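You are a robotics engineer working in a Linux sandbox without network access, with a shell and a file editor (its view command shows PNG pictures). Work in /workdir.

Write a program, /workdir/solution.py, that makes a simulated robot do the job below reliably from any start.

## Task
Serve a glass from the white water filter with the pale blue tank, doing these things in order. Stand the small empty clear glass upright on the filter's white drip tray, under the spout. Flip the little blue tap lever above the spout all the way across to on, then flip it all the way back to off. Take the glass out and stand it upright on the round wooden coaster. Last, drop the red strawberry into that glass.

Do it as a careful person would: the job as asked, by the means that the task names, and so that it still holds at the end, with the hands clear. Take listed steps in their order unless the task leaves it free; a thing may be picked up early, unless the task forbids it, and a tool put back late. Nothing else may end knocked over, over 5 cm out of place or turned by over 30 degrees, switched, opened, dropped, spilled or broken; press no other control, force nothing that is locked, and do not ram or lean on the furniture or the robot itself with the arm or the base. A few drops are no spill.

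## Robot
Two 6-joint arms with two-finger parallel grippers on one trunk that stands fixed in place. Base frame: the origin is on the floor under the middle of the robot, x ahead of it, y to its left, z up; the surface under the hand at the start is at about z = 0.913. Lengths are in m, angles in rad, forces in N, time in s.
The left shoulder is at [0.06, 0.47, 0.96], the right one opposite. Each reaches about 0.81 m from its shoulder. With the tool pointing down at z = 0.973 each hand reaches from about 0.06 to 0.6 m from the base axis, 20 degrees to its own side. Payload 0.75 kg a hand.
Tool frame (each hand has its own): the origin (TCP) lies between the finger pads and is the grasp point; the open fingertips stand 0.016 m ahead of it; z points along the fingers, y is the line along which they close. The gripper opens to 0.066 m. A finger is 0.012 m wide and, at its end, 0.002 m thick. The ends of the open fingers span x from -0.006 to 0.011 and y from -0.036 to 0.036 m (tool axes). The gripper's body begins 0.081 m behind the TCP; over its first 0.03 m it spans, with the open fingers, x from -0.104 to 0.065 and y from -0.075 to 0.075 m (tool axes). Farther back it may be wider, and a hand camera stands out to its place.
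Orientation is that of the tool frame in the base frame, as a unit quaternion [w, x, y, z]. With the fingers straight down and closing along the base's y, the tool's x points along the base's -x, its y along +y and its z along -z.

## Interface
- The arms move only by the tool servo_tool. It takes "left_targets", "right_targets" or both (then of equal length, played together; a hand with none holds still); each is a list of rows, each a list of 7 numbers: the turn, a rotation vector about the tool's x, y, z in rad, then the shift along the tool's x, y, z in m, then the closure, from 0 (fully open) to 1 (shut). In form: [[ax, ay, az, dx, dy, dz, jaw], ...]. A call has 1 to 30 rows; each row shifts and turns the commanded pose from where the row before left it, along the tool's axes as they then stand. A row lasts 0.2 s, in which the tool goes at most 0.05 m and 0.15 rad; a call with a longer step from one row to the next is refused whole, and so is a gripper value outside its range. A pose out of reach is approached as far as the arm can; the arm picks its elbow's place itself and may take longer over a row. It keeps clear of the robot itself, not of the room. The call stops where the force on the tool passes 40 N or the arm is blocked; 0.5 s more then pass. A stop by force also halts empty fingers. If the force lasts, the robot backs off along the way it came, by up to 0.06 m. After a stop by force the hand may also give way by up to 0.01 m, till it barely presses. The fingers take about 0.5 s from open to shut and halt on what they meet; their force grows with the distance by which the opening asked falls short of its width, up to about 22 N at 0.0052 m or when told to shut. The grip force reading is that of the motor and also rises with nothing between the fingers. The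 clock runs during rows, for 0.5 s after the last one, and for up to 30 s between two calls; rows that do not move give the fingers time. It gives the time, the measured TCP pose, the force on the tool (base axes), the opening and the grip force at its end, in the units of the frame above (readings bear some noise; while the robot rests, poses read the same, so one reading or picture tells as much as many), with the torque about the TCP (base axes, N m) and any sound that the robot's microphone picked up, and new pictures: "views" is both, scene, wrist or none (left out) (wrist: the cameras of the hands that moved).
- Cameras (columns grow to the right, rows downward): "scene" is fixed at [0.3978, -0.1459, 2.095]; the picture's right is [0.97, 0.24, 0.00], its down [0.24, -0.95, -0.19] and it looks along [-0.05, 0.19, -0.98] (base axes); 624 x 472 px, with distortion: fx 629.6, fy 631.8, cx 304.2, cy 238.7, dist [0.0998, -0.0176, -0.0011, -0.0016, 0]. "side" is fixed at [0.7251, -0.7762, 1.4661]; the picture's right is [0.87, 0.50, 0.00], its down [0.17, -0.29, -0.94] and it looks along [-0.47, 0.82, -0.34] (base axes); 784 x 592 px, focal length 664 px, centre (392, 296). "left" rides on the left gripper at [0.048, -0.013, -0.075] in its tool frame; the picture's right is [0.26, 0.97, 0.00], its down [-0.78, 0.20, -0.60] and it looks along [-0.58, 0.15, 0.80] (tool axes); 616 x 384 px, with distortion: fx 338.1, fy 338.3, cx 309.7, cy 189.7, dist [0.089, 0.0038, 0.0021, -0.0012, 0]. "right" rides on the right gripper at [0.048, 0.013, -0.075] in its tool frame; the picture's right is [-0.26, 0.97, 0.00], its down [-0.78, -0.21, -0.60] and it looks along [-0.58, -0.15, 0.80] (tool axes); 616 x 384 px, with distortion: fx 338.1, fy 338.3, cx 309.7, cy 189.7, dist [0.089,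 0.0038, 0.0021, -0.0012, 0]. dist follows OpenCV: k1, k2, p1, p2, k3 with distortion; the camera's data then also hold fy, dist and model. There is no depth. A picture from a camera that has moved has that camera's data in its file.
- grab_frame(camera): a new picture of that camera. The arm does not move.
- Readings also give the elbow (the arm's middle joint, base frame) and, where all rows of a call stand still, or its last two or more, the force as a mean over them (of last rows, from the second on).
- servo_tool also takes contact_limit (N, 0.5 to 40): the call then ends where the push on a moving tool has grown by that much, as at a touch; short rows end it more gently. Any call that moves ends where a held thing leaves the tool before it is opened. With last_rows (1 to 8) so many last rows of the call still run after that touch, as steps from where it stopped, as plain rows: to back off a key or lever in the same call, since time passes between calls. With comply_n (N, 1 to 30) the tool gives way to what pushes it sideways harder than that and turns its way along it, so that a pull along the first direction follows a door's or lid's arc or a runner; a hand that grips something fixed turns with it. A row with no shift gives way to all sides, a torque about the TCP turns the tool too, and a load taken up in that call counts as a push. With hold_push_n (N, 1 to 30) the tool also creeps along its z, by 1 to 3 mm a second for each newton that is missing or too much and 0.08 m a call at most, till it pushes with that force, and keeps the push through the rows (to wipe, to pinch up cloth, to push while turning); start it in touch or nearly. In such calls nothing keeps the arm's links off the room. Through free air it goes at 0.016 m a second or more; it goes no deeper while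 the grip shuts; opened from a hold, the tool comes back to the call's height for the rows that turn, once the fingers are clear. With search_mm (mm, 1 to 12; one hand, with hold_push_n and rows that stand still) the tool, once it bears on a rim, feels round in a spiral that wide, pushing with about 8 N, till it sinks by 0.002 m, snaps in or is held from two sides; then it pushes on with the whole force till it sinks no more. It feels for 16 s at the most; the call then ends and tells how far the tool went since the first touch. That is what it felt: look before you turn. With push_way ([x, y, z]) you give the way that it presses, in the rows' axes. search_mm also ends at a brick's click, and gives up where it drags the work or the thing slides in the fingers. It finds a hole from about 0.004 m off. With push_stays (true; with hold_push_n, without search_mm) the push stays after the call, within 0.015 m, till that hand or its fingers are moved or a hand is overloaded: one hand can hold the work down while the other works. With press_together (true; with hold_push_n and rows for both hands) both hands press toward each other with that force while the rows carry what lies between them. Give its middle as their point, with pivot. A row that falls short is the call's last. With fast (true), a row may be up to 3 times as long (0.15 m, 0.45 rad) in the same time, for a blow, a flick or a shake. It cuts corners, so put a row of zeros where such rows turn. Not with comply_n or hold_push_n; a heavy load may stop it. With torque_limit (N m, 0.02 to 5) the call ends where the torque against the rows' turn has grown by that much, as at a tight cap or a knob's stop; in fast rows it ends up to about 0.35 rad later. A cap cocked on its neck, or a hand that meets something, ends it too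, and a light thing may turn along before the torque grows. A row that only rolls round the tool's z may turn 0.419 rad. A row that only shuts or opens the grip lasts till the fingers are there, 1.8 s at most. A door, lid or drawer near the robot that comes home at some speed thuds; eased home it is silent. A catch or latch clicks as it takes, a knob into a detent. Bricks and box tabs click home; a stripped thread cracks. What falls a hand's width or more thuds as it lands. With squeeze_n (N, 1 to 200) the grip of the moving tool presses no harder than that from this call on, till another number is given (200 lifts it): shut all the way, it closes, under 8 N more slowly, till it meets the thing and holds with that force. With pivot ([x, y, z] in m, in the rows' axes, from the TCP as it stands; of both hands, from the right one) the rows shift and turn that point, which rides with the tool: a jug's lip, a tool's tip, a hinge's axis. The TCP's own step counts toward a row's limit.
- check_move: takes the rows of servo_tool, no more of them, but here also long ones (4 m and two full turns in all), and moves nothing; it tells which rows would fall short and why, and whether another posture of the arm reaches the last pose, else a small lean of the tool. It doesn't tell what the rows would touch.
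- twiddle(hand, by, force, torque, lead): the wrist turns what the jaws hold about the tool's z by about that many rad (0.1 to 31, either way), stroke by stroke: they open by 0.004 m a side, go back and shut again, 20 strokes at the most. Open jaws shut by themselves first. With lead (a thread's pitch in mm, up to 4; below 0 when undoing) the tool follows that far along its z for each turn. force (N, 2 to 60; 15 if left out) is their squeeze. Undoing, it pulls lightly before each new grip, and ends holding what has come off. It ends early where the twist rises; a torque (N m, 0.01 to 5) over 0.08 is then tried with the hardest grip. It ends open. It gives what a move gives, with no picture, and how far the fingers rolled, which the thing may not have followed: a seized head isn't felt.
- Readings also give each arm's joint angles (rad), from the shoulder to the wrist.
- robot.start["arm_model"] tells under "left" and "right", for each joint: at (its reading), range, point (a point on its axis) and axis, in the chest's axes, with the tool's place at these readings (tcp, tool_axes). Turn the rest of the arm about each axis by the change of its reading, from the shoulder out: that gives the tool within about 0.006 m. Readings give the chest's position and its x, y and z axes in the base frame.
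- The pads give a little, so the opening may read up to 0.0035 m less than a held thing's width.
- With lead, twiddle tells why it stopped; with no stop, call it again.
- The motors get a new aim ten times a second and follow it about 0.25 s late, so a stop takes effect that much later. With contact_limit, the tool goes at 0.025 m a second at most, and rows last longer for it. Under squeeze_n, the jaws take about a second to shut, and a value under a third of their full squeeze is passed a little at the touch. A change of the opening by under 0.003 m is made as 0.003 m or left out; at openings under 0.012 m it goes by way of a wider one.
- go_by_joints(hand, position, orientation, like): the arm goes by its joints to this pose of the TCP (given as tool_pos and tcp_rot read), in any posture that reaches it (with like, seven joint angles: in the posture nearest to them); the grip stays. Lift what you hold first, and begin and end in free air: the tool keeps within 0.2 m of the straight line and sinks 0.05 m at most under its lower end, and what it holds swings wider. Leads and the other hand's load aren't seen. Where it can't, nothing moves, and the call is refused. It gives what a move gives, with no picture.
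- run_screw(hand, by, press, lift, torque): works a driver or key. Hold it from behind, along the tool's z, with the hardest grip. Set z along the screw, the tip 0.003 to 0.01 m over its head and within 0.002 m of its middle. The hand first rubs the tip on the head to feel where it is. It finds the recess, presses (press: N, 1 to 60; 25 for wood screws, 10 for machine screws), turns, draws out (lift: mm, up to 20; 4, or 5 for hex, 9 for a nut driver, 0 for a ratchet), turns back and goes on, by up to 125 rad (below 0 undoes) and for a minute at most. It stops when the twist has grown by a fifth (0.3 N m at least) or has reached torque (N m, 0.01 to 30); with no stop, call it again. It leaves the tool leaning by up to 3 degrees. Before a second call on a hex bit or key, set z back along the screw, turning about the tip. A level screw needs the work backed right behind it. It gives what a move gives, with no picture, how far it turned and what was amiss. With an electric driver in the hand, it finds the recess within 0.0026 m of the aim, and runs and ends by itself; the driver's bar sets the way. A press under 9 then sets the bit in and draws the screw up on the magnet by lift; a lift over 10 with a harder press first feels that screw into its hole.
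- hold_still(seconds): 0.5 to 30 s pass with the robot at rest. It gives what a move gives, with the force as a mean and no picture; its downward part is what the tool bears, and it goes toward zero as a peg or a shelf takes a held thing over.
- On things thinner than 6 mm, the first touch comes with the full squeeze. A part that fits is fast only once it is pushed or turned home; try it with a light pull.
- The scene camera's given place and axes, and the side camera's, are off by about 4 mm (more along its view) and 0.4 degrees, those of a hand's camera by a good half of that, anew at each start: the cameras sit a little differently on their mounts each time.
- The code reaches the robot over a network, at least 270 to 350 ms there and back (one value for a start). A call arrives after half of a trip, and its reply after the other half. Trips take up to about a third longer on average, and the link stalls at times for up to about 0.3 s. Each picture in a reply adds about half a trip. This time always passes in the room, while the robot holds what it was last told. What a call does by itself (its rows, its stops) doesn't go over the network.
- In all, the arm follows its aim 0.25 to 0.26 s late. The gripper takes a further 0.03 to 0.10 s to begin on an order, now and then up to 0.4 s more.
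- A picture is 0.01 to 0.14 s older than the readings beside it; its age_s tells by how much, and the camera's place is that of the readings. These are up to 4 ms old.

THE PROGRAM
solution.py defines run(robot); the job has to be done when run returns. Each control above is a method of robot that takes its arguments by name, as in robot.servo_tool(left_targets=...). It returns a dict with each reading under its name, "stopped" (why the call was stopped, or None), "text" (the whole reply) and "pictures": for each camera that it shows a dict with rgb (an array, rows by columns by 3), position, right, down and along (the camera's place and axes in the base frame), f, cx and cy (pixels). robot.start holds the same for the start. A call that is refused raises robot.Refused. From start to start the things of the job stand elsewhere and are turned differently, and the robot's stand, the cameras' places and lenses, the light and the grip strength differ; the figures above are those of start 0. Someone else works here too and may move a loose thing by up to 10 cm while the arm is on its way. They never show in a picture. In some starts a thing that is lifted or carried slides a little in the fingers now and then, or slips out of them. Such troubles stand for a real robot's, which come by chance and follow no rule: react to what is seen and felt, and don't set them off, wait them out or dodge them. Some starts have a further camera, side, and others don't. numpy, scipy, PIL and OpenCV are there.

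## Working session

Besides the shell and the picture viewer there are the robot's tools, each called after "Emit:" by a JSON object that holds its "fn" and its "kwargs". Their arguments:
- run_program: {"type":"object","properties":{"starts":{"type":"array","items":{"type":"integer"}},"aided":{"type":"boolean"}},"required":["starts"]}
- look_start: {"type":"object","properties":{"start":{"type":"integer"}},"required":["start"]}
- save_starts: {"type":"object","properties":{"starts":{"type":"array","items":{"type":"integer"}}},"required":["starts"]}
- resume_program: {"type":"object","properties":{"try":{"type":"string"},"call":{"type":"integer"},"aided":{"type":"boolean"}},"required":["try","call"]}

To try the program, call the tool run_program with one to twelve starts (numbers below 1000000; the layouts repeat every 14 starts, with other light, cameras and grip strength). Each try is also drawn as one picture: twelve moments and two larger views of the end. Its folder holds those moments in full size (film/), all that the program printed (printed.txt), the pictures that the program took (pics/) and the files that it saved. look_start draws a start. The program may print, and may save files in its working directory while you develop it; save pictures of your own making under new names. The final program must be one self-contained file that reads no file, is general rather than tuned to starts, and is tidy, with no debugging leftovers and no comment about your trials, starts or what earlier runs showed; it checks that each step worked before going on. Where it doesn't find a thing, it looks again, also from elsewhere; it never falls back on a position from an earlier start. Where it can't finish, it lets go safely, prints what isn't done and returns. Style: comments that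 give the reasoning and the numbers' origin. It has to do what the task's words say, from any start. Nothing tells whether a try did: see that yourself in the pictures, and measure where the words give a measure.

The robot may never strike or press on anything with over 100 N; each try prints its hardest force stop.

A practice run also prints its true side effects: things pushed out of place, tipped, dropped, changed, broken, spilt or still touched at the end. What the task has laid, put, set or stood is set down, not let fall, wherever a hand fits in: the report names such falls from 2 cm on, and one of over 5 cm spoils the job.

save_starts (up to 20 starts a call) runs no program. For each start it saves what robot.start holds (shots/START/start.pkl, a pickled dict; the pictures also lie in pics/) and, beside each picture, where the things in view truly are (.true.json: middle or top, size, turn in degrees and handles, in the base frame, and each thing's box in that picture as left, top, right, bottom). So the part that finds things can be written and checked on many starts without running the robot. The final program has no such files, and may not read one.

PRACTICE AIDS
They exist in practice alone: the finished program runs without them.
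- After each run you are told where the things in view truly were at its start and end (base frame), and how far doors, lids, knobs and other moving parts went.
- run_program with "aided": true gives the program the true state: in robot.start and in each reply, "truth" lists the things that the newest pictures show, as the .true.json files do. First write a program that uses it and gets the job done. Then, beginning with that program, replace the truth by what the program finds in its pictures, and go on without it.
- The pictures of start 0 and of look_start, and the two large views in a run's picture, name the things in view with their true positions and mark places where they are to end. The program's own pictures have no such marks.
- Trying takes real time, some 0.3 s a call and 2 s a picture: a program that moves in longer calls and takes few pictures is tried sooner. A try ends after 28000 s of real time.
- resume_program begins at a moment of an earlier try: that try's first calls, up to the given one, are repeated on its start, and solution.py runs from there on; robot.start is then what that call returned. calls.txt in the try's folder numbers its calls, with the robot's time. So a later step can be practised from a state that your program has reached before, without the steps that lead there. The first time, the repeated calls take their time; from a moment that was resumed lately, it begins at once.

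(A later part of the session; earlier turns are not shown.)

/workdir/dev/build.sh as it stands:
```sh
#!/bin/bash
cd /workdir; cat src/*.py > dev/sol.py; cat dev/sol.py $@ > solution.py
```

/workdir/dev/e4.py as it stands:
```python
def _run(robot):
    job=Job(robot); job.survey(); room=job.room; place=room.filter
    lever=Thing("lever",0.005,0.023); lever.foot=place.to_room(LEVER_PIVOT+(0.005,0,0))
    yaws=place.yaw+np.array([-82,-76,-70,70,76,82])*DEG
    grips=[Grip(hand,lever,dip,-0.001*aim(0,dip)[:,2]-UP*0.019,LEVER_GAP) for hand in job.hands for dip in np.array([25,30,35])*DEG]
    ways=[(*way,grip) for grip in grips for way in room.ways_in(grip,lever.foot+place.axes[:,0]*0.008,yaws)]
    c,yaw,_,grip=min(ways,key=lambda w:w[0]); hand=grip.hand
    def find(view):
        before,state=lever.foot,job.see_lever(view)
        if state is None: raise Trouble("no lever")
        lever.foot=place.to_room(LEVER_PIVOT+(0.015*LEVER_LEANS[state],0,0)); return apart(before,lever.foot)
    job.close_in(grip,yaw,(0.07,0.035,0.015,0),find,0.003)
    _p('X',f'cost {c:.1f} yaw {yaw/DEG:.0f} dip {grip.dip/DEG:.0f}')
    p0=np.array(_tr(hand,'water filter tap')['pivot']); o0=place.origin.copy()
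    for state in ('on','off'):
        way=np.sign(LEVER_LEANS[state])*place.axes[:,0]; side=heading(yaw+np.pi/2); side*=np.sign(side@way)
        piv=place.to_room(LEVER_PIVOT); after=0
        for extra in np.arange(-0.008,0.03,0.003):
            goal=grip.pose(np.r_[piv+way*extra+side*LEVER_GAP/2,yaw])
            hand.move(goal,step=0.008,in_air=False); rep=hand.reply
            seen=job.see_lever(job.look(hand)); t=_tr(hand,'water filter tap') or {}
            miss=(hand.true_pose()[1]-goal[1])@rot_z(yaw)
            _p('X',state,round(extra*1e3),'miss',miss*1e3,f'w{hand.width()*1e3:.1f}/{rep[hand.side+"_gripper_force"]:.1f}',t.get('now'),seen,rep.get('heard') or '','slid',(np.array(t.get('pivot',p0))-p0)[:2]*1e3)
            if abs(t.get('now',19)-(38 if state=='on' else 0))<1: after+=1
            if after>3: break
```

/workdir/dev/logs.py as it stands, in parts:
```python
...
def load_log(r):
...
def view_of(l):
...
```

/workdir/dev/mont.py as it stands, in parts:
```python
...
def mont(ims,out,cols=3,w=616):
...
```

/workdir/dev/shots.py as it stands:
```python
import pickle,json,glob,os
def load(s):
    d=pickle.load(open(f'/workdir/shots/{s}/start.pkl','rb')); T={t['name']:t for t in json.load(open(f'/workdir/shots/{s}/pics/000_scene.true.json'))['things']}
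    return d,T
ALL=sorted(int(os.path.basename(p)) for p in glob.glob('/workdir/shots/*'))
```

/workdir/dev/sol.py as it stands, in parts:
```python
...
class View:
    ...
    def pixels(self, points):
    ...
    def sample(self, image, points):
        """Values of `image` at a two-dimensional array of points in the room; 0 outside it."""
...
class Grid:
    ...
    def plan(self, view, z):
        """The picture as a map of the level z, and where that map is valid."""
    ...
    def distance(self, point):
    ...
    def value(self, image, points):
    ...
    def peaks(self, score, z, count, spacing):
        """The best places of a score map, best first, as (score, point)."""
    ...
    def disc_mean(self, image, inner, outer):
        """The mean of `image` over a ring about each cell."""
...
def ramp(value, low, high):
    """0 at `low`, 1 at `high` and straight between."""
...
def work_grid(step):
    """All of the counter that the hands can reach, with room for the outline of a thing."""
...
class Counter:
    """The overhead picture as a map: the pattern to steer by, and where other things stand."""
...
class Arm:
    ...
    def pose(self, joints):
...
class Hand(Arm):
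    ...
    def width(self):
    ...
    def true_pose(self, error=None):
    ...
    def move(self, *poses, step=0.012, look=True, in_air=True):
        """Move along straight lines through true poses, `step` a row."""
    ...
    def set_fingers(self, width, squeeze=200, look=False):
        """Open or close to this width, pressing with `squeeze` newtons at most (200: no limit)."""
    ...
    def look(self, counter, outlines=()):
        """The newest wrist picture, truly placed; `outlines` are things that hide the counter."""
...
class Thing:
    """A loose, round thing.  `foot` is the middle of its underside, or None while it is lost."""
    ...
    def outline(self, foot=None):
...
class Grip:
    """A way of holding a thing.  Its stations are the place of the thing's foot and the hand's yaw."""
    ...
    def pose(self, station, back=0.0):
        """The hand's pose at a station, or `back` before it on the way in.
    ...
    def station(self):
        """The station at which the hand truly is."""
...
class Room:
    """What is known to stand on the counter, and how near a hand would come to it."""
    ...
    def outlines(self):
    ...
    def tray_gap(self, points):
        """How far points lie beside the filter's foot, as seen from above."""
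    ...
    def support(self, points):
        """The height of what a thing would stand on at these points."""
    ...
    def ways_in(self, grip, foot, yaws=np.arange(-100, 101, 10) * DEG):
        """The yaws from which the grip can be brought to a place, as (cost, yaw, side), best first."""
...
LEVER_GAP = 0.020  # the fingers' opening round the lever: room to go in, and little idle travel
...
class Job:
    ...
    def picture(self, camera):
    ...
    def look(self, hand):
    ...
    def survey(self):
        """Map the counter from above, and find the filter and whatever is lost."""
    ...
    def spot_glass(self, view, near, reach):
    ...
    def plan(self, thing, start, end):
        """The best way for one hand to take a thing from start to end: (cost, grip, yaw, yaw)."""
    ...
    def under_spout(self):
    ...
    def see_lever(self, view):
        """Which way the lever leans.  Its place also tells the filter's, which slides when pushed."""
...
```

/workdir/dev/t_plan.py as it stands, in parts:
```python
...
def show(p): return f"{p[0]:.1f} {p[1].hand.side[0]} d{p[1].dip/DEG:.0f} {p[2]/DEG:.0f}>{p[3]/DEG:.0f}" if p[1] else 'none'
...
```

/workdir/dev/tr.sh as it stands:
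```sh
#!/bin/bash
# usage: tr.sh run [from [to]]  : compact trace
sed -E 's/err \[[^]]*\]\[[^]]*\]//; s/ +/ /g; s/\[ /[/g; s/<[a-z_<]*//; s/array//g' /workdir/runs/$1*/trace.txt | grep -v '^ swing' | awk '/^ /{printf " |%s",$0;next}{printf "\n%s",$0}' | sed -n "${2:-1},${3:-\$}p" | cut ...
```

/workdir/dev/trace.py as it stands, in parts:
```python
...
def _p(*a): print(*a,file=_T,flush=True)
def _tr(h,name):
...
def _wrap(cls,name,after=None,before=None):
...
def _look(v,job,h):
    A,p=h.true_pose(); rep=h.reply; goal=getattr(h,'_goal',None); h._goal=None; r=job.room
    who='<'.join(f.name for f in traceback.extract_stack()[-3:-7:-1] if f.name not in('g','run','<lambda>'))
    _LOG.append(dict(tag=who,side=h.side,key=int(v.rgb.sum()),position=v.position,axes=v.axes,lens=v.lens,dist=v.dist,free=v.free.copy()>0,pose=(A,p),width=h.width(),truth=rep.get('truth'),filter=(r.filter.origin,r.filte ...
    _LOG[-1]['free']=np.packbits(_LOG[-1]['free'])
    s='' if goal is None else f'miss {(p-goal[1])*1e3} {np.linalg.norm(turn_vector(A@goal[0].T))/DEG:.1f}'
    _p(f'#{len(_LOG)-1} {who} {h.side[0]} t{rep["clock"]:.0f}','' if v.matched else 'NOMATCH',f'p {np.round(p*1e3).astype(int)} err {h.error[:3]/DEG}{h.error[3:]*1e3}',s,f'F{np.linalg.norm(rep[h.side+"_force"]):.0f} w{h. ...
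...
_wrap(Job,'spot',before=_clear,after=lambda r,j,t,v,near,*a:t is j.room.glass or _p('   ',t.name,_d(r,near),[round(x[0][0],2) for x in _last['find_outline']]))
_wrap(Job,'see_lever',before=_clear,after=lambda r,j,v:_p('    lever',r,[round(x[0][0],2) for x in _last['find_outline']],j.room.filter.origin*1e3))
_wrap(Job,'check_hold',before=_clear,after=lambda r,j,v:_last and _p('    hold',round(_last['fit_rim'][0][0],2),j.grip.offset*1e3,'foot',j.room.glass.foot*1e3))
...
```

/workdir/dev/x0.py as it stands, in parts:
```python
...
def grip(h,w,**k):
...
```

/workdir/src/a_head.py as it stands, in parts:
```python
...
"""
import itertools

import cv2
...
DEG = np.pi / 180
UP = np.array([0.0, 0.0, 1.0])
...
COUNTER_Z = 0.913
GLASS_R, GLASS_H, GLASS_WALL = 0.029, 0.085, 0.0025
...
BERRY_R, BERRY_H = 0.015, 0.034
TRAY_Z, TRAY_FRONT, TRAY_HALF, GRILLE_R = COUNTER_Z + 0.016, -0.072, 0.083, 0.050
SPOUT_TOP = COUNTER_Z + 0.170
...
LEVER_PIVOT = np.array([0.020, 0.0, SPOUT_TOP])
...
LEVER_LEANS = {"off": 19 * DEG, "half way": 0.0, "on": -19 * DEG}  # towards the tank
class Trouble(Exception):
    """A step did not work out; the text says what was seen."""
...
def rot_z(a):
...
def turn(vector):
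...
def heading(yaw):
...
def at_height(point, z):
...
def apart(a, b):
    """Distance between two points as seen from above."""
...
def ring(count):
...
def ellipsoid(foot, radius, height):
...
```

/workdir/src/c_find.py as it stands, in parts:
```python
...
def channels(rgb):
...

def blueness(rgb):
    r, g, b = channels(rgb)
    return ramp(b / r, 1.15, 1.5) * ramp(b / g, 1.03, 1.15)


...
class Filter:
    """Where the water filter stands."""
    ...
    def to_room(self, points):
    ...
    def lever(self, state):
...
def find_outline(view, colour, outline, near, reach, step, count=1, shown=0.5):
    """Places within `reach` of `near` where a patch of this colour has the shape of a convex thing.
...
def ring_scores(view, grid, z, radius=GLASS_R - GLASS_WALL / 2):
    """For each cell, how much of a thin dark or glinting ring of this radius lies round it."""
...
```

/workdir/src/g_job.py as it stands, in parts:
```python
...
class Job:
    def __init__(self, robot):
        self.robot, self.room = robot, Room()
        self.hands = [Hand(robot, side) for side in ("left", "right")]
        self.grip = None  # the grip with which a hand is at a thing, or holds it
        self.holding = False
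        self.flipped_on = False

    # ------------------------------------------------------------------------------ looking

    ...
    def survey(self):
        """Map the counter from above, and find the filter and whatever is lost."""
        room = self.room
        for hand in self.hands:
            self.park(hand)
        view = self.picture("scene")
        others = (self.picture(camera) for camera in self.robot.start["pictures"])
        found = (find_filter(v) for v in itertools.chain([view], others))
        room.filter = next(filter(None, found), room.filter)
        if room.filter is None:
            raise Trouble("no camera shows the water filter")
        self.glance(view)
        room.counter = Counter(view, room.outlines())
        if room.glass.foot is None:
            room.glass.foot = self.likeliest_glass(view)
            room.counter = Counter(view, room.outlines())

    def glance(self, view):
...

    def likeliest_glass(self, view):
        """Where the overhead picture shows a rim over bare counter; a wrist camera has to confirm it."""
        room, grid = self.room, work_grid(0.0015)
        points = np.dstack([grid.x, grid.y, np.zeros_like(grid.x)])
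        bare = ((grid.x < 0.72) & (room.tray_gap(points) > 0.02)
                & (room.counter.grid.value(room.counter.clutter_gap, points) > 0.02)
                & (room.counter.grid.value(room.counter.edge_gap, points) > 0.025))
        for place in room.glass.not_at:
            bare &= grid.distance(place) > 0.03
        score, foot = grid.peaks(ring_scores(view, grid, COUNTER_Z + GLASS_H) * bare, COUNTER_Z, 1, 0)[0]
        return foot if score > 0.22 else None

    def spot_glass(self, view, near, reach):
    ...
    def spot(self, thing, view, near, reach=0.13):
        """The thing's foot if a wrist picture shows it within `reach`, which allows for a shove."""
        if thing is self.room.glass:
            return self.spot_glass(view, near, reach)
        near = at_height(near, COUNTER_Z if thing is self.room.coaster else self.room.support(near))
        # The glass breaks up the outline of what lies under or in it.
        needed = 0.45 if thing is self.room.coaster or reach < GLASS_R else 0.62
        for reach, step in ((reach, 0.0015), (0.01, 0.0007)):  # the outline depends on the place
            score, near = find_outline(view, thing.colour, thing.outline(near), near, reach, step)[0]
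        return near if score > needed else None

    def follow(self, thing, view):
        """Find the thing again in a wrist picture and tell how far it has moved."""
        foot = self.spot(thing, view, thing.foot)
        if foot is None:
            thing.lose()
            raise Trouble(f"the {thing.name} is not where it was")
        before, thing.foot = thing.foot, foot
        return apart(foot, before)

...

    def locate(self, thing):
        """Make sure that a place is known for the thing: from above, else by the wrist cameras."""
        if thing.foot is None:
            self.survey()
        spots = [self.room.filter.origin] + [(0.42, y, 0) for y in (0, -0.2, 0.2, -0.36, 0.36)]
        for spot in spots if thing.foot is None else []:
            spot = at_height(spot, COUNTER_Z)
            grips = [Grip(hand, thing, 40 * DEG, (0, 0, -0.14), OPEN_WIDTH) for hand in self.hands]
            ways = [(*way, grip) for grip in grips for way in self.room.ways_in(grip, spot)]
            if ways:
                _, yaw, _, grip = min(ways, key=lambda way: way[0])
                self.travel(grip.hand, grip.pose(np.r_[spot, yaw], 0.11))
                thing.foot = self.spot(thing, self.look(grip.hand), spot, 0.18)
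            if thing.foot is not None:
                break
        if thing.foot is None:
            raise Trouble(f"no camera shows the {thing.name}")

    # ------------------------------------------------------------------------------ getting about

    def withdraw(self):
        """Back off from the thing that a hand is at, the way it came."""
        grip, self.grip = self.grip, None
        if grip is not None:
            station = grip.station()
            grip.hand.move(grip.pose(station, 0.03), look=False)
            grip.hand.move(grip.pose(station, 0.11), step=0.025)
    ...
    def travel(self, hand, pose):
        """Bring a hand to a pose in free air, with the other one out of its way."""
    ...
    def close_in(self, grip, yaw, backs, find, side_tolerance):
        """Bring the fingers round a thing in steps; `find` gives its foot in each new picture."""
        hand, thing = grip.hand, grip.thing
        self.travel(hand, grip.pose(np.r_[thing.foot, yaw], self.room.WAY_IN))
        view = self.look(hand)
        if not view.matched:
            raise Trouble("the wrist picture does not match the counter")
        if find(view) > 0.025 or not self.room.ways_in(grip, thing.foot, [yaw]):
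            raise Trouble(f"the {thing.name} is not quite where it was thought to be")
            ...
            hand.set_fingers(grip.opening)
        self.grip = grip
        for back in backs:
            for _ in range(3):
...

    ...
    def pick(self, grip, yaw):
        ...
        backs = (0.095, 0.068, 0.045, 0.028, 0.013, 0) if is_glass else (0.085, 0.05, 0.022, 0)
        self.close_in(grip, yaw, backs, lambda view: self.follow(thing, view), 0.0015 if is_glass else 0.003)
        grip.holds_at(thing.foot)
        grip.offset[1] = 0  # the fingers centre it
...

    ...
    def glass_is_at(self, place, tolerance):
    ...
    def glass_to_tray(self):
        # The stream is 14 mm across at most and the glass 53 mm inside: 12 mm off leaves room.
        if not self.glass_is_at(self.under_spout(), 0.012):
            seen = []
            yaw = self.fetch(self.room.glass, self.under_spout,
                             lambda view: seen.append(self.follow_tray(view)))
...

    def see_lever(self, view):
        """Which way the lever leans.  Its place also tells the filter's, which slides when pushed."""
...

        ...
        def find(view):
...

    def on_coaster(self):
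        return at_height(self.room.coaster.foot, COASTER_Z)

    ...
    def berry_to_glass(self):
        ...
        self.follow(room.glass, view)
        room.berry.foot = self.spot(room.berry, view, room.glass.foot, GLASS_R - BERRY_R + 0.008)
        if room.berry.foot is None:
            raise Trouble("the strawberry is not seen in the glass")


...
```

```bash
cd /workdir
python3 - <<'EOF'
s=open('dev/e4.py').read()
a=s.index("    for state in ('on','off'):")
s=s[:a]+'''    for up,slope,roll in ((0,0,0),(.002,0,12),(.002,.3,12),(.003,.2,20),(.004,0,0),(.002,.3,0)):
      for state in ('on','off'):
        way=np.sign(LEVER_LEANS[state])*place.axes[:,0]; side=heading(yaw+np.pi/2); side*=np.sign(side@way)
        piv=place.to_room(LEVER_PIVOT); o=[]
        for extra in np.arange(-0.013,0.03,0.003):
            A,p=grip.pose(np.r_[piv+way*extra+side*LEVER_GAP/2+UP*(up+slope*min(extra+.013,.015)-LEVER_GAP/2*np.sin(roll*DEG)),yaw]); A=turn(np.cross(UP,way)*roll*DEG)@A
            hand.move((A,p),step=0.008,in_air=False); rep=hand.reply
            seen=job.see_lever(job.look(hand)); t=_tr(hand,'water filter tap') or {}
            miss=(hand.true_pose()[1]-p)@rot_z(yaw)
            o.append(f'{extra*1e3:.0f}:{t.get("now",-9):.0f}{(seen or "?")[:2]}({abs(miss[1])*1e3:.0f},z{(hand.true_pose()[1][2]-SPOUT_TOP)*1e3:.0f},{rep[hand.side+"_gripper_force"]:.1f})')
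            if abs(t.get('now',19)-(38 if state=='on' else 0))<1: break
        _p('X',up,slope,roll,state,*o,'slid',(np.array(t.get('pivot',p0))-p0)[:2]*1e3)
'''
s=s.replace("[-82,-76,-70,70,76,82]","[-76,76]")
open('dev/e5.py','w').write(s)
EOF
dev/build.sh dev/trace.py dev/e5.py
```

```text
(no output)
```

Emit:
{"fn": "run_program", "kwargs": {"starts": [4], "aided": true}}

```text
start 4: the program ran to its end; ended at 170 s after 100 calls; force stops 0; side effects: spilled 724 ml or g; filter tank is still touched; something was spilt; picture: runs/014_start4/film.png
truly, at the start (base frame, m): juice glass middle [0.546, -0.117, 0.956], turned -53.0 degrees; water filter stand top [0.5, 0.1, 0.929], turned -90.0 degrees; water filter tap middle [0.524, 0.1, 1.094], turned to -0.0 degrees (shut 0.0, open 38.0); coaster middle [0.306, -0.222, 0.916], turned 159.0 degrees; strawberry middle [0.313, -0.126, 0.93], turned -143.0 degrees; lemon half middle [0.4, -0.65, 0.931], turned -90.0 degrees; batter jug middle [0.59, 0.394, 0.973], turned -120.0 degrees; orange half middle [0.4, -0.75, 0.931], turned -90.0 degrees; water pitcher middle [0.614, -0.337, 0.998], turned -110.0 degrees; grounds cup middle [0.62, -0.5, 0.938], turned -90.0 degrees; teaspoon middle [0.608, -0.62, 0.918], turned -82.0 degrees
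truly, at the end (base frame, m): juice glass middle [0.546, -0.117, 0.956], turned -53.0 degrees; water filter stand top [0.48, 0.098, 0.929], turned -90.0 degrees; water filter tap middle [0.496, 0.099, 1.094], turned to 38.0 degrees (shut 0.0, open 38.0); coaster middle [0.306, -0.222, 0.916], turned 159.0 degrees; strawberry middle [0.313, -0.126, 0.93], turned -143.0 degrees; filter tank middle [0.637, 0.09, 1.158], turned -94.0 degrees; water filter middle [0.55, 0.099, 0.998], turned -90.0 degrees; lemon half middle [0.4, -0.65, 0.931], turned -90.0 degrees; batter jug middle [0.59, 0.394, 0.973], turned -120.0 degrees; citrus press middle [0.84, 0.01, 1.039], turned -90.0 degrees; waffle iron lid middle [0.818, 0.31, 0.995], turned to -0.0 degrees (shut 0.0, open 100.0); waffle iron middle [0.821, 0.31, 0.945], turned -90.0 degrees; orange half middle [0.4, -0.75, 0.931], turned -90.0 degrees; water pitcher middle [0.614, -0.337, 0.998], turned -110.0 degrees; grounds cup middle [0.62, -0.5, 0.938], turned -90.0 degrees; citrus press lever middle [0.872, 0.01, 1.316], turned to -75.0 degrees (shut -75.0, open 0.0)
truly, parts that move: water filter tap turns from 0 (shut) to 38 (open) degrees: -0 at the start, -0 to 38 on the way, 38 at the end; waffle iron switch turns from 0 (shut) to 38 (open) degrees: 0 at the start, 0 to 0 on the way, 0 at the end; waffle iron lid turns from 0 (shut) to 100 (open) degrees: -0 at the start, -0 to -0 on the way, -0 at the end; citrus press lever turns from -75 (shut) to 0 (open) degrees: -75 at the start, -75 to -75 on the way, -75 at the end
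```

```bash
cd /workdir; grep -E '^X|TROU' runs/014_start4/trace.txt | sed -E 's/^X //; s/ +/ /g'
```

```text
cost 3.1 yaw -76 dip 30
0 0 0 on -13:-0of(1,z19,0.1) -10:-0of(2,z16,0.1) -7:1of(3,z16,1.5) -4:11ha(3,z18,1.5) -1:16ha(4,z18,1.6) 2:18ha(6,z17,3.7) 5:38on(6,z18,4.2) slid [0. 0.]
0 0 0 off -13:38on(1,z20,0.1) -10:38on(1,z19,0.4) -7:37on(3,z20,1.4) -4:36on(5,z20,2.9) -1:26ha(5,z21,1.9) 2:23ha(6,z21,1.9) 5:-0of(5,z20,1.9) slid [0. 0.]
0.002 0 12 on -13:-0of(2,z16,0.0) -10:-0of(2,z18,0.1) -7:1of(4,z18,1.9) -4:7ha(4,z19,2.3) -1:16ha(4,z19,1.6) 2:38on(2,z18,0.0) slid [0. 0.]
0.002 0 12 off -13:38on(1,z20,0.1) -10:37on(1,z20,0.5) -7:36on(3,z20,2.9) -4:36on(6,z21,2.4) -1:33on(7,z22,3.0) 2:20ha(6,z24,2.1) 5:-0of(3,z21,2.3) slid [0. 0.]
0.002 0.3 12 on -13:-0of(3,z17,0.1) -10:0of(2,z18,0.7) -7:2of(4,z18,2.6) -4:12ha(4,z20,1.6) -1:38on(1,z20,0.2) slid [0. 0.]
0.002 0.3 12 off -13:38on(1,z20,0.0) -10:37on(1,z20,1.4) -7:37on(3,z20,2.2) -4:36on(5,z22,2.8) -1:28on(6,z24,1.9) 2:-0of(0,z24,1.0) slid [0. 0.]
0.003 0.2 20 on -13:-0of(1,z14,0.0) -10:0of(1,z15,0.8) -7:1of(4,z18,0.5) -4:1of(6,z20,2.2) -1:4of(8,z21,2.8) 2:37ha(5,z23,0.0) slid [0. 0.]
0.003 0.2 20 off -13:38ha(1,z21,0.6) -10:38ha(0,z18,0.2) -7:37on(2,z19,0.9) -4:36on(4,z21,2.6) -1:32on(5,z23,2.9) 2:37ha(1,z25,1.4) 5:38of(2,z24,0.0) 8:38?(0,z22,0.4) 11:38?(1,z22,0.1) 14:38?(1,z22,0.0) 17:38?(1,z22,0.0) 20:38?(0,z21,0.0) 23:38?(0,z20,0.0) 26:38?(0,z20,0.0) 29:38?(1,z20,0.0) slid [0. 0.]
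0.004 0 0 on -13:38?(13,z25,0.1) slid [-2. 0.]
0.004 0 0 off -13:38?(10,z25,0.0) -10:38?(5,z26,0.2) -7:38?(2,z25,0.0) -4:38?(0,z25,0.0) -1:38?(0,z24,0.1) 2:38?(1,z23,0.1) 5:38?(1,z23,0.0) 8:38?(1,z24,0.0) 11:38?(0,z23,0.1) 14:38?(0,z24,0.0) 17:38?(0,z24,0.0) 20:38?(0,z24,0.1) 23:38?(0,z24,0.0) 26:38?(2,z24,0.0) 29:38?(0,z23,0.0) slid [-11. -2.]
0.002 0.3 0 on -13:38?(6,z20,0.0) slid [-13. -2.]
0.002 0.3 0 off -13:38?(4,z20,0.0) -10:38?(0,z23,0.1) -7:38?(1,z23,0.0) -4:38?(1,z25,0.0) -1:38?(0,z24,0.1) 2:38?(1,z27,0.0) 5:38?(0,z26,0.0) 8:38?(0,z27,0.0) 11:38?(1,z26,0.0) 14:38?(1,z28,0.0) 17:38?(0,z27,0.0) 20:38?(0,z26,0.0) 23:38?(1,z26,0.1) 26:38?(2,z26,0.1) 29:38?(0,z26,0.0) slid [-20. -1.]
```

```bash
cd /workdir
cd dev; python3 - <<'EOF'
from logs import *
from mont import mont
ims=[]
for s in (1,2,3,4,5,6):
    L=load_log(f'012_start{s}'); k=[i for i,l in enumerate(L) if l['tag'].startswith('berry_to')][0]; l=L[k]; v=view_of(l)
    c=v.pixels(l['glass']+UP*.03).astype(int); im=v.rgb[max(c[1]-90,0):c[1]+90,c[0]-90:c[0]+90,::-1]; ims.append(cv2.resize(im,(360,360)))
    g=l['glass']; px=v.sample(v.rgb,(g+ring(8)*.006+UP*.025)[None])[0]; print(s,k,np.median(px,0),find_outline(v,redness,ellipsoid(g,BERRY_R,BERRY_H),g,.022,.0015)[0][0])
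    sc=cv2.imread(sorted(glob.glob(f'../runs/012_start{s}/pics/*scene.png'))[-1])
mont(ims,'/workdir/pics/a.png',6,260)
EOF
```

```text
1 61 [210.  131.  134.5] 0.06404004245996475
2 65 [209.5 135.  120. ] 0.11506917327642441
3 61 [143.  58.  50.] 0.8319754600524902
4 73 [221.   99.5  91.5] 0.780033528804779
5 79 [213. 143. 137.] 0.03561624884605408
6 79 [168. 107. 103.] 0.1599305272102356
```

View /workdir/pics/a.png

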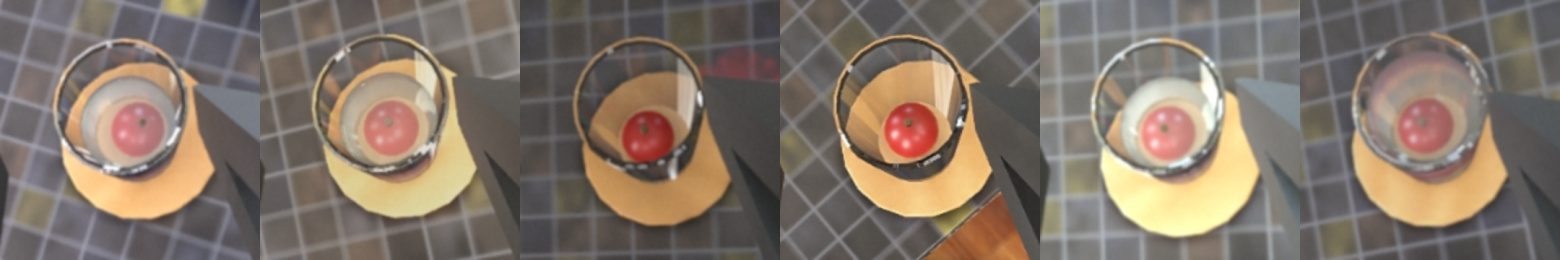

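```bash
cd /workdir; W=200 dev/tr.sh 012_start6 | grep -E 'push_lever'; for s in 1 2 3 4 5 6; do W=400 dev/tr.sh 012_start$s | grep -E 'TROUBLE|PICK|NOMATCH' | grep -v 'no camera' | cut -c1-60 | tr '\n' ';'; echo; done; grep -n -A12 'def close_in' src/g_job.py | head -3
```

```text
#36 push_lever l t105 p [509 112 1104] miss [3.4 3.1 0.3] 0.5 F25 w24.5/1 click 38.0 | lever on [0.49, 0.67, 0.83] [503.6 106.1 0. ]
#37 push_lever l t109 p [531 100 1104] miss [-8.6 -8.5 0. ] 1.4 F24 w24.8/3 36.1 | lever on [0.57, 0.67, 0.88] [504.4 106.1 0. ]
#38 push_lever l t110 p [535 98 1105] miss [-9.5 -10.6 0.9] 1.5 F24 w24.8/3 29.2 | lever on [0.6, 0.76, 0.8] [505.2 105.7 0. ]
#39 push_lever l t112 p [543 101 1105] miss [-6.5 -7.7 0.8] 1.0 F24 w24.8/3 click -0.0 | lever off [0.92, 0.61, 0.61] [503.2 106.1 0. ]
PICK glass left 30 20 [519.5 114. 913. ];PICK glass left 30 10 [490.7 302.3 929. ];PICK strawberry right 50 30 [316. 100. 913.];TROUBLE the strawberry is not seen in the glass;
PICK glass right 30 70 [501.5 -160.5 913. ];PICK glass right 30 40 [492.7 95.1 929. ];PICK strawberry right 50 0 [366. -128. 913.];TROUBLE the strawberry is not seen in the glass;
PICK glass left 30 -20 [414.5 -82.5 913. ];PICK glass right 25 40 [500.2 106.7 929. ];PICK strawberry right 50 10 [314. -114. 913.];
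PICK glass right 30 0 [537.5 -129. 913. ];TROUBLE stopped in row 7 (left hand): the force on the tool ;PICK glass right 30 40 [491. 85.5 929. ];PICK strawberry right 50 -30 [304. -134. 913.];
PICK glass left 30 -70 [494. -70.5 913. ];PICK glass left 30 0 [498.5 203.6 929. ];PICK glass right 35 80 [468.9 34.7 913. ];PICK strawberry right 50 10 [362. -2. 913.];TROUBLE the strawberry is not seen in the glass;
PICK glass right 35 -20 [467. -130.5 913. ];PICK glass left 30 -30 [436.8 -106.9 913. ];PICK glass right 25 70 [502.8 104.8 929. ];PICK strawberry right 50 0 [392. -2. 913.];#67 pick r t198 NOMATCH p [388 -3 932] F10 w27.3/4 ;TROUBLE the strawberry is not seen in the glass;
165:    def close_in(self, grip, yaw, backs, find, side_tolerance):
166-        """Bring the fingers round a thing in steps; `find` gives its foot in each new picture."""
167-        hand, thing = grip.hand, grip.thing
```

```bash
cd /workdir; dev/build.sh dev/trace.py; cd dev; cat > t_g.py <<'EOF'
from logs import *
import sys
class J(Job):
    def __init__(s,l):
        s.room=r=Room(); r.filter=Filter(*l['filter'][0][:2],l['filter'][1]); r.glass.foot=l['glass']; r.coaster.foot=l['coaster']; r.berry.foot=l['berry']
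if __name__=='__main__':
  for r in sys.argv[1:]:
    o=[]
    for k,l in enumerate(load_log(r)):
        if l['tag'].startswith('close_in') and ('lever' in l['tag'] or r.startswith('013')) or l['tag'].startswith('work_lever'):
            j=J(l); p=j.spot_glass(view_of(l),j.under_spout(),.015); o.append(f'{j._q:.2f}'+('' if p is None else f'({apart(p,l["glass"])*1e3:.0f})'))
    print(r,*o)
EOF
python3 t_g.py 012_start{1,2,3,4,5,6} 013_start{3,4,11,13,15,26}
```

```text
012_start1 1.46(1) 1.40(3) 1.20(2) 1.07(2) 1.01(3) 1.49(1)
012_start2 1.56(1) 1.46(3) 1.39(3) 1.22(3) 1.05(3) 1.39(3)
012_start3 1.52(0) 1.28(2) 1.33(2) 1.17(1) 1.14(1) 1.54(0)
012_start4 1.57(2) 1.41(2) 1.32(2) 0.99(3) 0.92(2) 0.67 1.22(7) 1.09(7) 0.79 0.75 1.31(7)
012_start5 1.55(1) 1.41(2) 1.46(2) 1.35(2) 1.15(2) 1.43(3)
012_start6 1.57(1) 1.38(1) 1.29(1) 1.04(1) 0.90(1) 0.97(4)
013_start3 0.58 0.46 0.32 0.49 0.56
013_start4 0.51 0.46 0.53 0.54 0.56
013_start11 0.53 0.50 0.52 0.58 0.48
013_start13 0.55 0.52 0.58 0.56 0.62
013_start15 0.50 0.48 0.53 0.53 0.58
013_start26 0.53 0.45 0.59 0.61 0.61
```

```bash
cd /workdir/dev; cat > t_lg.py <<'EOF'
from logs import *
from shots import *
from mont import mont
import sys
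class R:
    def __init__(s,d): s.start=d
    def grab_frame(s,camera): return {'pictures':s.start['pictures']}
ims=[]
for s in (7,13,21,35,49):
    d,T=load(s); j=Job(R(d)); j.survey(); r=j.room; v=j.picture('scene'); g=np.array(T['juice glass']['centre']); grid=work_grid(.0015)
    pts=np.dstack([grid.x,grid.y,0*grid.x]); sc=ring_scores(v,grid,COUNTER_Z+GLASS_H)
    bare=((grid.x < 0.72) & (r.tray_gap(pts) > 0.02)& (r.counter.grid.value(r.counter.clutter_gap, pts) > 0.02)& (r.counter.grid.value(r.counter.edge_gap, pts) > 0.025))
    near=grid.distance(g)<.02
    print(s,g*100,'true',round((sc*near).max(),2),round((sc*near*bare).max(),2),[(round(a,2),(p[:2]*100).round()) for a,p in grid.peaks(sc*bare,0,4,.03)])
    c=v.pixels(g).astype(int); ims.append(cv2.resize(v.rgb[max(c[1]-45,0):c[1]+45,c[0]-45:c[0]+45,::-1],(300,300),interpolation=cv2.INTER_CUBIC))
mont(ims,'/workdir/pics/a.png',5,300)
EOF
python3 t_lg.py
```

```text
7 [58.3 14.9 95.6] true 0.29 0.29 [(0.29, array([ 67., -60.])), (0.29, array([59., 14.])), (0.27, array([ 62., -48.])), (0.26, array([ 63., -41.]))]
13 [ 33.7 -14.1  95.6] true 0.26 0.26 [(0.26, array([ 34., -14.])), (0.24, array([68., 25.])), (0.23, array([ 62., -63.])), (0.23, array([55., -7.]))]
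21 [58.3 14.9 95.6] true 0.35 0.35 [(0.38, array([ 68., -52.])), (0.35, array([58., 14.])), (0.32, array([ 64., -47.])), (0.26, array([ 34., -31.]))]
35 [58.3 14.9 95.6] true 0.29 0.29 [(0.33, array([ 66., -40.])), (0.29, array([58., 15.])), (0.27, array([ 58., -58.])), (0.23, array([ 62., -43.]))]
49 [58.3 14.9 95.6] true 0.39 0.39 [(0.39, array([58., 15.])), (0.23, array([72., -2.])), (0.22, array([25., -9.])), (0.22, array([67., 17.]))]
```

View /workdir/pics/a.png

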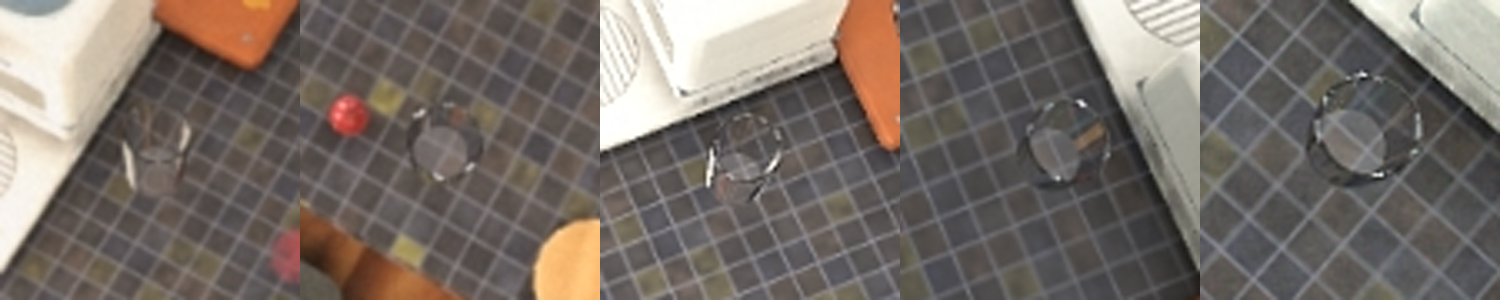

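```bash
cd /workdir/dev; cat > t_lg2.py <<'EOF'
from logs import *
from shots import *
import sys
class R:
    def __init__(s,d): s.start=d
    def grab_frame(s,camera): return {'pictures':s.start['pictures']}
D=[]
for s in ALL:
    d,T=load(s); j=Job(R(d)); j.survey(); r=j.room; r.glass.foot=None; v=j.picture('scene'); r.counter=Counter(v,r.outlines()); g=np.array(T['juice glass']['centre']); grid=work_grid(.0015)
    pts=np.dstack([grid.x,grid.y,0*grid.x]); sc=ring_scores(v,grid,COUNTER_Z+GLASS_H)
    bare=((grid.x < 0.72) & (r.tray_gap(pts) > 0.02)& (r.counter.grid.value(r.counter.clutter_gap, pts) > 0.02)& (r.counter.grid.value(r.counter.edge_gap, pts) > 0.025))
    rgb=grid.plan(v,COUNTER_Z+.008)[0]
    D.append((s,np.float16(sc),bare,np.uint8(rgb),grid.distance(g)<.02,r.filter.origin))
pickle.dump(D,open('/tmp/lg.pkl','wb'))
EOF
timeout 570 python3 t_lg2.py; cat > t_lg3.py <<'EOF'
from logs import *
D=pickle.load(open('/tmp/lg.pkl','rb')); grid=work_grid(.0015)
F=[]
for s,sc,bare,rgb,near,o in D:
    grey=np.log(np.float32(rgb).min(2)+10); f={}
    f['a']=grid.disc_mean(grey,0,.018)-grid.disc_mean(grey,.026,.042)
    m=grid.disc_mean(grey,0,.016); sd=np.sqrt(np.maximum(grid.disc_mean(grey**2,0,.016)-m*m,0)); f['sd']=sd
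    F.append(f)
T=np.array([[f[k].ravel()[(np.float32(sc)*near).argmax()] for k in ('a','sd')] for (s,sc,bare,rgb,near,o),f in zip(D,F)]); print(np.percentile(T,[0,10,50,90,100],axis=0).T*100)
for name,fn in dict(none=lambda f:0,a1=lambda f:.1*ramp(f['a'],0,.15),a2=lambda f:.15*ramp(f['a'],0,.2)*ramp(f['a'],.7,.5),a3=lambda f:.2*ramp(f['a'],0,.2)*ramp(f['sd'],.25,.12),a4=lambda f:.2*ramp(f['a'],0,.2)*ramp(f['sd'],.2,.1)).items():
    M=[]
    for (s,sc,bare,rgb,near,o),f in zip(D,F):
        t=(np.float32(sc)+fn(f))*bare; M.append(((t*near).max(),(t*~near).max()))
    M=np.array(M); d=M[:,0]-M[:,1]; print(name,np.sort(d)[:8]*100,np.median(d)*100,M[:,0].min())
EOF
python3 t_lg3.py
```

```text
[[ 3.3  7.6 12.3 18.1 25.4]
 [ 5.8  7.7 13.8 17.8 23.7]]
none [-3.4 -3.1 -3.1 -0.1  0.3  1.   2.4  3.3] 12.280273 0.25708008
a1 [-3.4  1.3  3.4  3.5  4.1  5.6  6.2  6.3] 14.903326 0.35581937
a2 [-2.4  0.6  1.9  2.2  3.7  4.   4.2  4.5] 13.581107 0.3658278
a3 [0.2 0.5 0.8 0.8 0.8 1.1 1.5 1.6] 13.371234 0.37611675
a4 [-2.8 -2.1 -1.1 -0.1 -0.   0.1  0.2  0.6] 12.066175 0.34730828
```

```bash
cd /workdir; python3 - <<'EOF'
def sub(f,a,b):
    s=open(f).read(); assert s.count(a)==1,(f,a,s.count(a)); open(f,'w').write(s.replace(a,b))
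def cut(f,a,b,new):
    s=open(f).read(); i=s.index(a); j=s.index(b,i); open(f,'w').write(s[:i]+new+s[j:])
c='src/c_find.py'; g='src/g_job.py'
sub(c,'''def blueness(rgb):''','''def pinkness(rgb):
    """Red as it shows through water, which lays a grey veil over it."""
    r, g, b = channels(rgb)
    return ramp(r / np.maximum(g, b), 1.18, 1.35) * ramp((g - b) / np.maximum(r - g, 1), 0.6, 0.35)


def blueness(rgb):''')
sub(g,'''        self.flipped_on = False
''','''        self.flipped_on = False
        self.glass_guesses = []
''')
sub(g,'''        if room.glass.foot is None:
            room.glass.foot = self.likeliest_glass(view)
            room.counter = Counter(view, room.outlines())
''','''        self.glass_guesses = self.guess_glass(view)
        if room.glass.foot is None and not room.glass.not_at and self.glass_guesses:
            room.glass.foot = self.glass_guesses[0]
            room.counter = Counter(view, room.outlines())
''')
sub(g,"def likeliest_glass(","def guess_glass(")
sub(g,'''        for place in room.glass.not_at:
            bare &= grid.distance(place) > 0.03
        score, foot = grid.peaks(ring_scores(view, grid, COUNTER_Z + GLASS_H) * bare, COUNTER_Z, 1, 0)[0]
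        return foot if score > 0.22 else None
''','''        # The thick base shows as a disc that is paler than the counter round it.
        grey = np.log(grid.plan(view, COUNTER_Z + 0.008)[0].min(2) + 10)
        base = ramp(grid.disc_mean(grey, 0, 0.018) - grid.disc_mean(grey, 0.026, 0.042), 0, 0.15)
        scores = (ring_scores(view, grid, COUNTER_Z + GLASS_H) + 0.1 * base) * bare
        return [foot for score, foot in grid.peaks(scores, COUNTER_Z, 3, 0.06) if score > 0.3]
''')
cut(g,'''        if thing is self.room.glass:
            return self.spot_glass''','    def follow(self','''        room = self.room
        if thing is room.glass:
            return self.spot_glass(view, near, reach)
        near = at_height(near, COUNTER_Z if thing is room.coaster else room.support(near))
        for reach, step in ((reach, 0.0015), (0.01, 0.0007)):  # the outline depends on the place
            score, near = find_outline(view, thing.colour, thing.outline(near), near, reach, step)[0]
        if score > (0.45 if thing is room.coaster else 0.62):  # a glass breaks up the coaster's edge
            return near
        if thing is room.berry and room.glass.foot is not None:
            inside = room.glass.foot + UP * 0.008
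            score, near = find_outline(view, pinkness, thing.outline(inside), inside, 0.02, 0.001)[0]
            return near if score > 0.45 else None
        return None

''')
cut(g,"    def locate(self, thing):","    # ------------------------------------------------------------------------------ getting about",'''    def locate(self, thing):
        """If the thing is lost, look for it: from above, then with a wrist camera place by place."""
        room = self.room
        if thing.foot is not None:
            return
        self.survey()
        places = [*(self.glass_guesses if thing is room.glass else []), *thing.not_at[-1:],
                  self.under_spout(),
                  *((x, y) for x in (0.36, 0.54) for y in (0, -0.18, 0.18, -0.36, 0.36))]
        for place in places:
            if thing.foot is not None:
                return
            place = at_height(place, COUNTER_Z)
            # From 0.2 m the camera takes in a wide patch, and the hand stays above an unseen glass.
            poses = [(grip, grip.pose(np.r_[place, yaw], 0.2))
                     for grip in self.grips(room.glass) for yaw in np.arange(-90, 91, 15) * DEG]
            costs = [room.costs(grip, [pose])[0][0] for grip, pose in poses]
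            grip, pose = poses[np.argmin(costs)]
            if min(costs) < 4:
                self.travel(grip.hand, pose)
                thing.foot = self.spot(thing, self.look(grip.hand), place, 0.16)
        if thing.foot is None:
            raise Trouble(f"no camera shows the {thing.name}")

''')
cut(g,"    def close_in(self","        for back in backs:",'''    def come_near(self, grip, yaw, find):
        """Bring a hand to where it sees the thing; `find` tells how far a picture shifts it."""
        hand, thing = grip.hand, grip.thing
        self.travel(hand, grip.pose(np.r_[thing.foot, yaw], self.room.WAY_IN))
        view = self.look(hand)
        if not view.matched:
            raise Trouble("the wrist picture does not match the counter")
        if find(view) > 0.025 or not self.room.ways_in(grip, thing.foot, [yaw]):
            raise Trouble(f"the {thing.name} is not quite where it was thought to be")
        if abs(hand.width() - grip.opening) > 0.003:
            hand.set_fingers(grip.opening)
        self.grip = grip

    def close_in(self, yaw, find, backs, side_tolerance):
        """Bring the fingers round the thing by way of these distances, looking at each."""
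        grip, hand, thing = self.grip, self.grip.hand, self.grip.thing
''')
sub(g,'''        self.close_in(grip, yaw, backs, lambda view: self.follow(thing, view), 0.0015 if is_glass else 0.003)
''','''        find = functools.partial(self.follow, thing)
        self.come_near(grip, yaw, find)
        self.close_in(yaw, find, backs, 0.0015 if is_glass else 0.003)
''')
sub('src/a_head.py',"import itertools\n","import functools\nimport itertools\n")
cut(g,"    def see_lever(self","    def on_coaster",'''    def see_lever(self, view, reach=0.018):
        """Which way the lever leans, or None.  Its place also tells the filter's, within `reach`."""
        room, place = self.room, self.room.filter
        # The spout's white top gives the colour of the light.
        top = np.mgrid[-0.01:0.06:0.005, -0.014:0.015:0.007, SPOUT_TOP:SPOUT_TOP + 1].T[0]
        light = np.percentile(view.sample(view.rgb, place.to_room(top)), 80, axis=(0, 1)) + 20
        # A part of the lever would fit any lean, so all of it has to show.
        fits = {state: find_outline(view, lambda rgb: blueness(rgb * light.mean() / light),
                                    place.lever(state), place.origin, reach, 0.0004, shown=0.95)[0]
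                for state in LEVER_LEANS}
        state = max(fits, key=lambda state: fits[state][0])
        score, origin = fits[state]
        if score < 0.65:
            return None
        if self.glass_is_at(place.origin, GRILLE_R):  # it rides along when the filter slides
            room.glass.foot = room.glass.foot + origin - place.origin
        place.origin = origin
        self.lever.foot = place.to_room(LEVER_PIVOT + (0.015 * LEVER_LEANS[state], 0, 0))
        return state

    def follow_lever(self, view):
        before = self.lever.foot
        if self.see_lever(view) is None:
            raise Trouble("the lever is not to be seen")
        return apart(before, self.lever.foot)

    def reach_lever(self):
        """Put the fingers round the lever's top from the side, and give the hand's yaw."""
        room, place = self.room, self.room.filter
        self.lever.foot = place.to_room(LEVER_PIVOT + (0.005, 0, 0))
        # Nearly square to the lever's way: a slanting finger would slide off it.
        yaws = place.yaw + np.array([-82, -76, -70, 70, 76, 82]) * DEG
        grips = [Grip(hand, self.lever, dip * DEG, (0, 0, -0.019), LEVER_GAP)
                 for hand in self.hands for dip in (25, 30, 35)]
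        ways = [(*way, grip) for grip in grips
                for way in room.ways_in(grip, place.to_room(LEVER_PIVOT + (0.013, 0, 0)), yaws)]
        if not ways:
            raise Trouble("no hand gets to the lever")
        _, yaw, _, grip = min(ways, key=lambda way: way[0])

        def follow_both(view):
            moved = self.follow_lever(view)
            if not self.flipped_on:
                self.follow(room.glass, view)
                self.check_under_spout()
            return moved

        self.come_near(grip, yaw, follow_both)
        self.close_in(yaw, follow_both, [0.07], 0.003)
        self.close_in(yaw, self.follow_lever, (0.035, 0.015, 0), 0.003)
        return yaw

    def push_lever(self, yaw, state):
        """Push the lever with the inside of a finger; tell whether it has snapped over to `state`.

        It snaps once it is past upright.  The soft arm gives by 5 to 15 mm under the lever's force,
        so the finger is aimed that far past the pivot; much more would only shove the filter."""
        grip, hand, place = self.grip, self.grip.hand, self.room.filter
        way = place.axes[:, 0] * np.sign(LEVER_LEANS[state])
        across = heading(yaw + np.pi / 2)
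        across *= np.sign(across @ way)
        # Pulling, the arm sinks by some 3 mm.  The roll keeps the finger on the lever's very top.
        rise = UP * (0.003 if state == "on" else 0)
        roll = turn(np.cross(UP, way) * 6 * DEG)
        for past in np.arange(4) * 0.005 + (0.005 if state == "on" else 0.009):
            foot = place.to_room(LEVER_PIVOT) + way * past + across * LEVER_GAP / 2 + rise
            axes, position = grip.pose(np.r_[foot, yaw])
            hand.move((roll @ axes, position), step=0.015, in_air=False)
            # The lever's two ends lie 13 mm apart: a shorter reach cannot take one for the other.
            seen = self.see_lever(self.look(hand), 0.008)
            offset = grip.station()[:3] - self.lever.foot
            if seen is None or abs(offset @ across) > LEVER_GAP / 2 or offset @ heading(yaw) < -0.012:
                return False  # the finger has slid off
            if seen == state:
                return True
        return False

    def flip_lever(self, yaw, state):
        """Flip the lever, going round it anew if need be; quickly, for the water may be running."""
        grip = self.grip
        for _ in range(3):
            if self.push_lever(yaw, state):
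                return
            axes, position = grip.pose(grip.station(), 0.02)
            grip.hand.move((axes, position), grip.pose(np.r_[self.lever.foot, yaw], 0.025), step=0.02)
            seen = self.see_lever(self.look(grip.hand))
            self.close_in(yaw, self.follow_lever, [0], 0.003)
            if seen == state:
                return
        raise Trouble(f"the lever does not go to {state}")

    def work_lever(self):
        if not self.flipped_on:
            self.glass_to_tray()
        yaw = self.reach_lever()
        grip = self.grip
        if not self.flipped_on:
            self.flip_lever(yaw, "on")
            self.flipped_on = True
            # The glass would be full in some 11 s.  A third of that leaves time for a second push.
            grip.hand.reply = self.robot.hold_still(seconds=1.0)
        self.flip_lever(yaw, "off")
        grip.hand.move(grip.pose(np.r_[self.lever.foot, yaw]), look=False)
        self.withdraw()
        if self.see_lever(self.look(grip.hand)) != "off":
            raise Trouble("the lever is not seen to be off")

''')
sub(g,'''        self.glass_guesses = []
''','''        self.glass_guesses = []
        self.lever = Thing("lever", 0.005, 0.023)
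''')
sub(g,'''            if not self.glass_is_at(self.under_spout(), 0.012):
                raise Trouble("the glass does not stand under the spout")
''','''            self.check_under_spout()

    def check_under_spout(self):
        if not self.glass_is_at(self.under_spout(), 0.012):
            raise Trouble("the glass does not stand under the spout")
''')
sub(g,'''room.berry.foot = self.spot(room.berry, view, room.glass.foot, GLASS_R - BERRY_R + 0.008)
        if room.berry.foot is None:''','''room.berry.foot = self.spot(room.berry, view, room.glass.foot)
        if room.berry.foot is None or not self.glass_is_at(room.berry.foot, GLASS_R):''')
sub('dev/trace.py',"_wrap(Job,'see_lever',before=_clear,after=lambda r,j,v:","_wrap(Job,'see_lever',before=_clear,after=lambda r,j,v,*a:")
sub('dev/trace.py',"-3:-7:-1] if f.name not in('g','run','<lambda>'))","-3:-9:-1] if f.name not in('g','run','<lambda>'))")
EOF
dev/build.sh dev/trace.py; cd dev; python3 - <<'EOF'
from t_g import *
for s in (1,2,3,4,5,6):
    L=load_log(f'012_start{s}'); k=[i for i,l in enumerate(L) if l['tag'].startswith('berry_to')][0]; l=L[k]; v=view_of(l); g=l['glass']+UP*.008
    o=[find_outline(v,pinkness,ellipsoid(g,BERRY_R,BERRY_H),g,.02,.001)[0]]
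    k=[i for i,l in enumerate(L) if l['tag'].startswith('set_down')][-1]; l=L[k]; v=view_of(l); g=l['glass']+UP*.008
    o+=[find_outline(v,pinkness,ellipsoid(g,BERRY_R,BERRY_H),g,.02,.001)[0]]
    print(s,[(round(a,2),round(apart(p,g)*1e3)) for a,p in o])
EOF
```

```text
1 [(0.85, 3), (0.0, 13)]
2 [(0.87, 5), (0.0, 20)]
3 [(0.87, 2), (0.02, 20)]
4 [(0.87, 2), (0.01, 18)]
5 [(0.84, 4), (0.0, 65)]
6 [(0.85, 8), (0.0, 17)]
```

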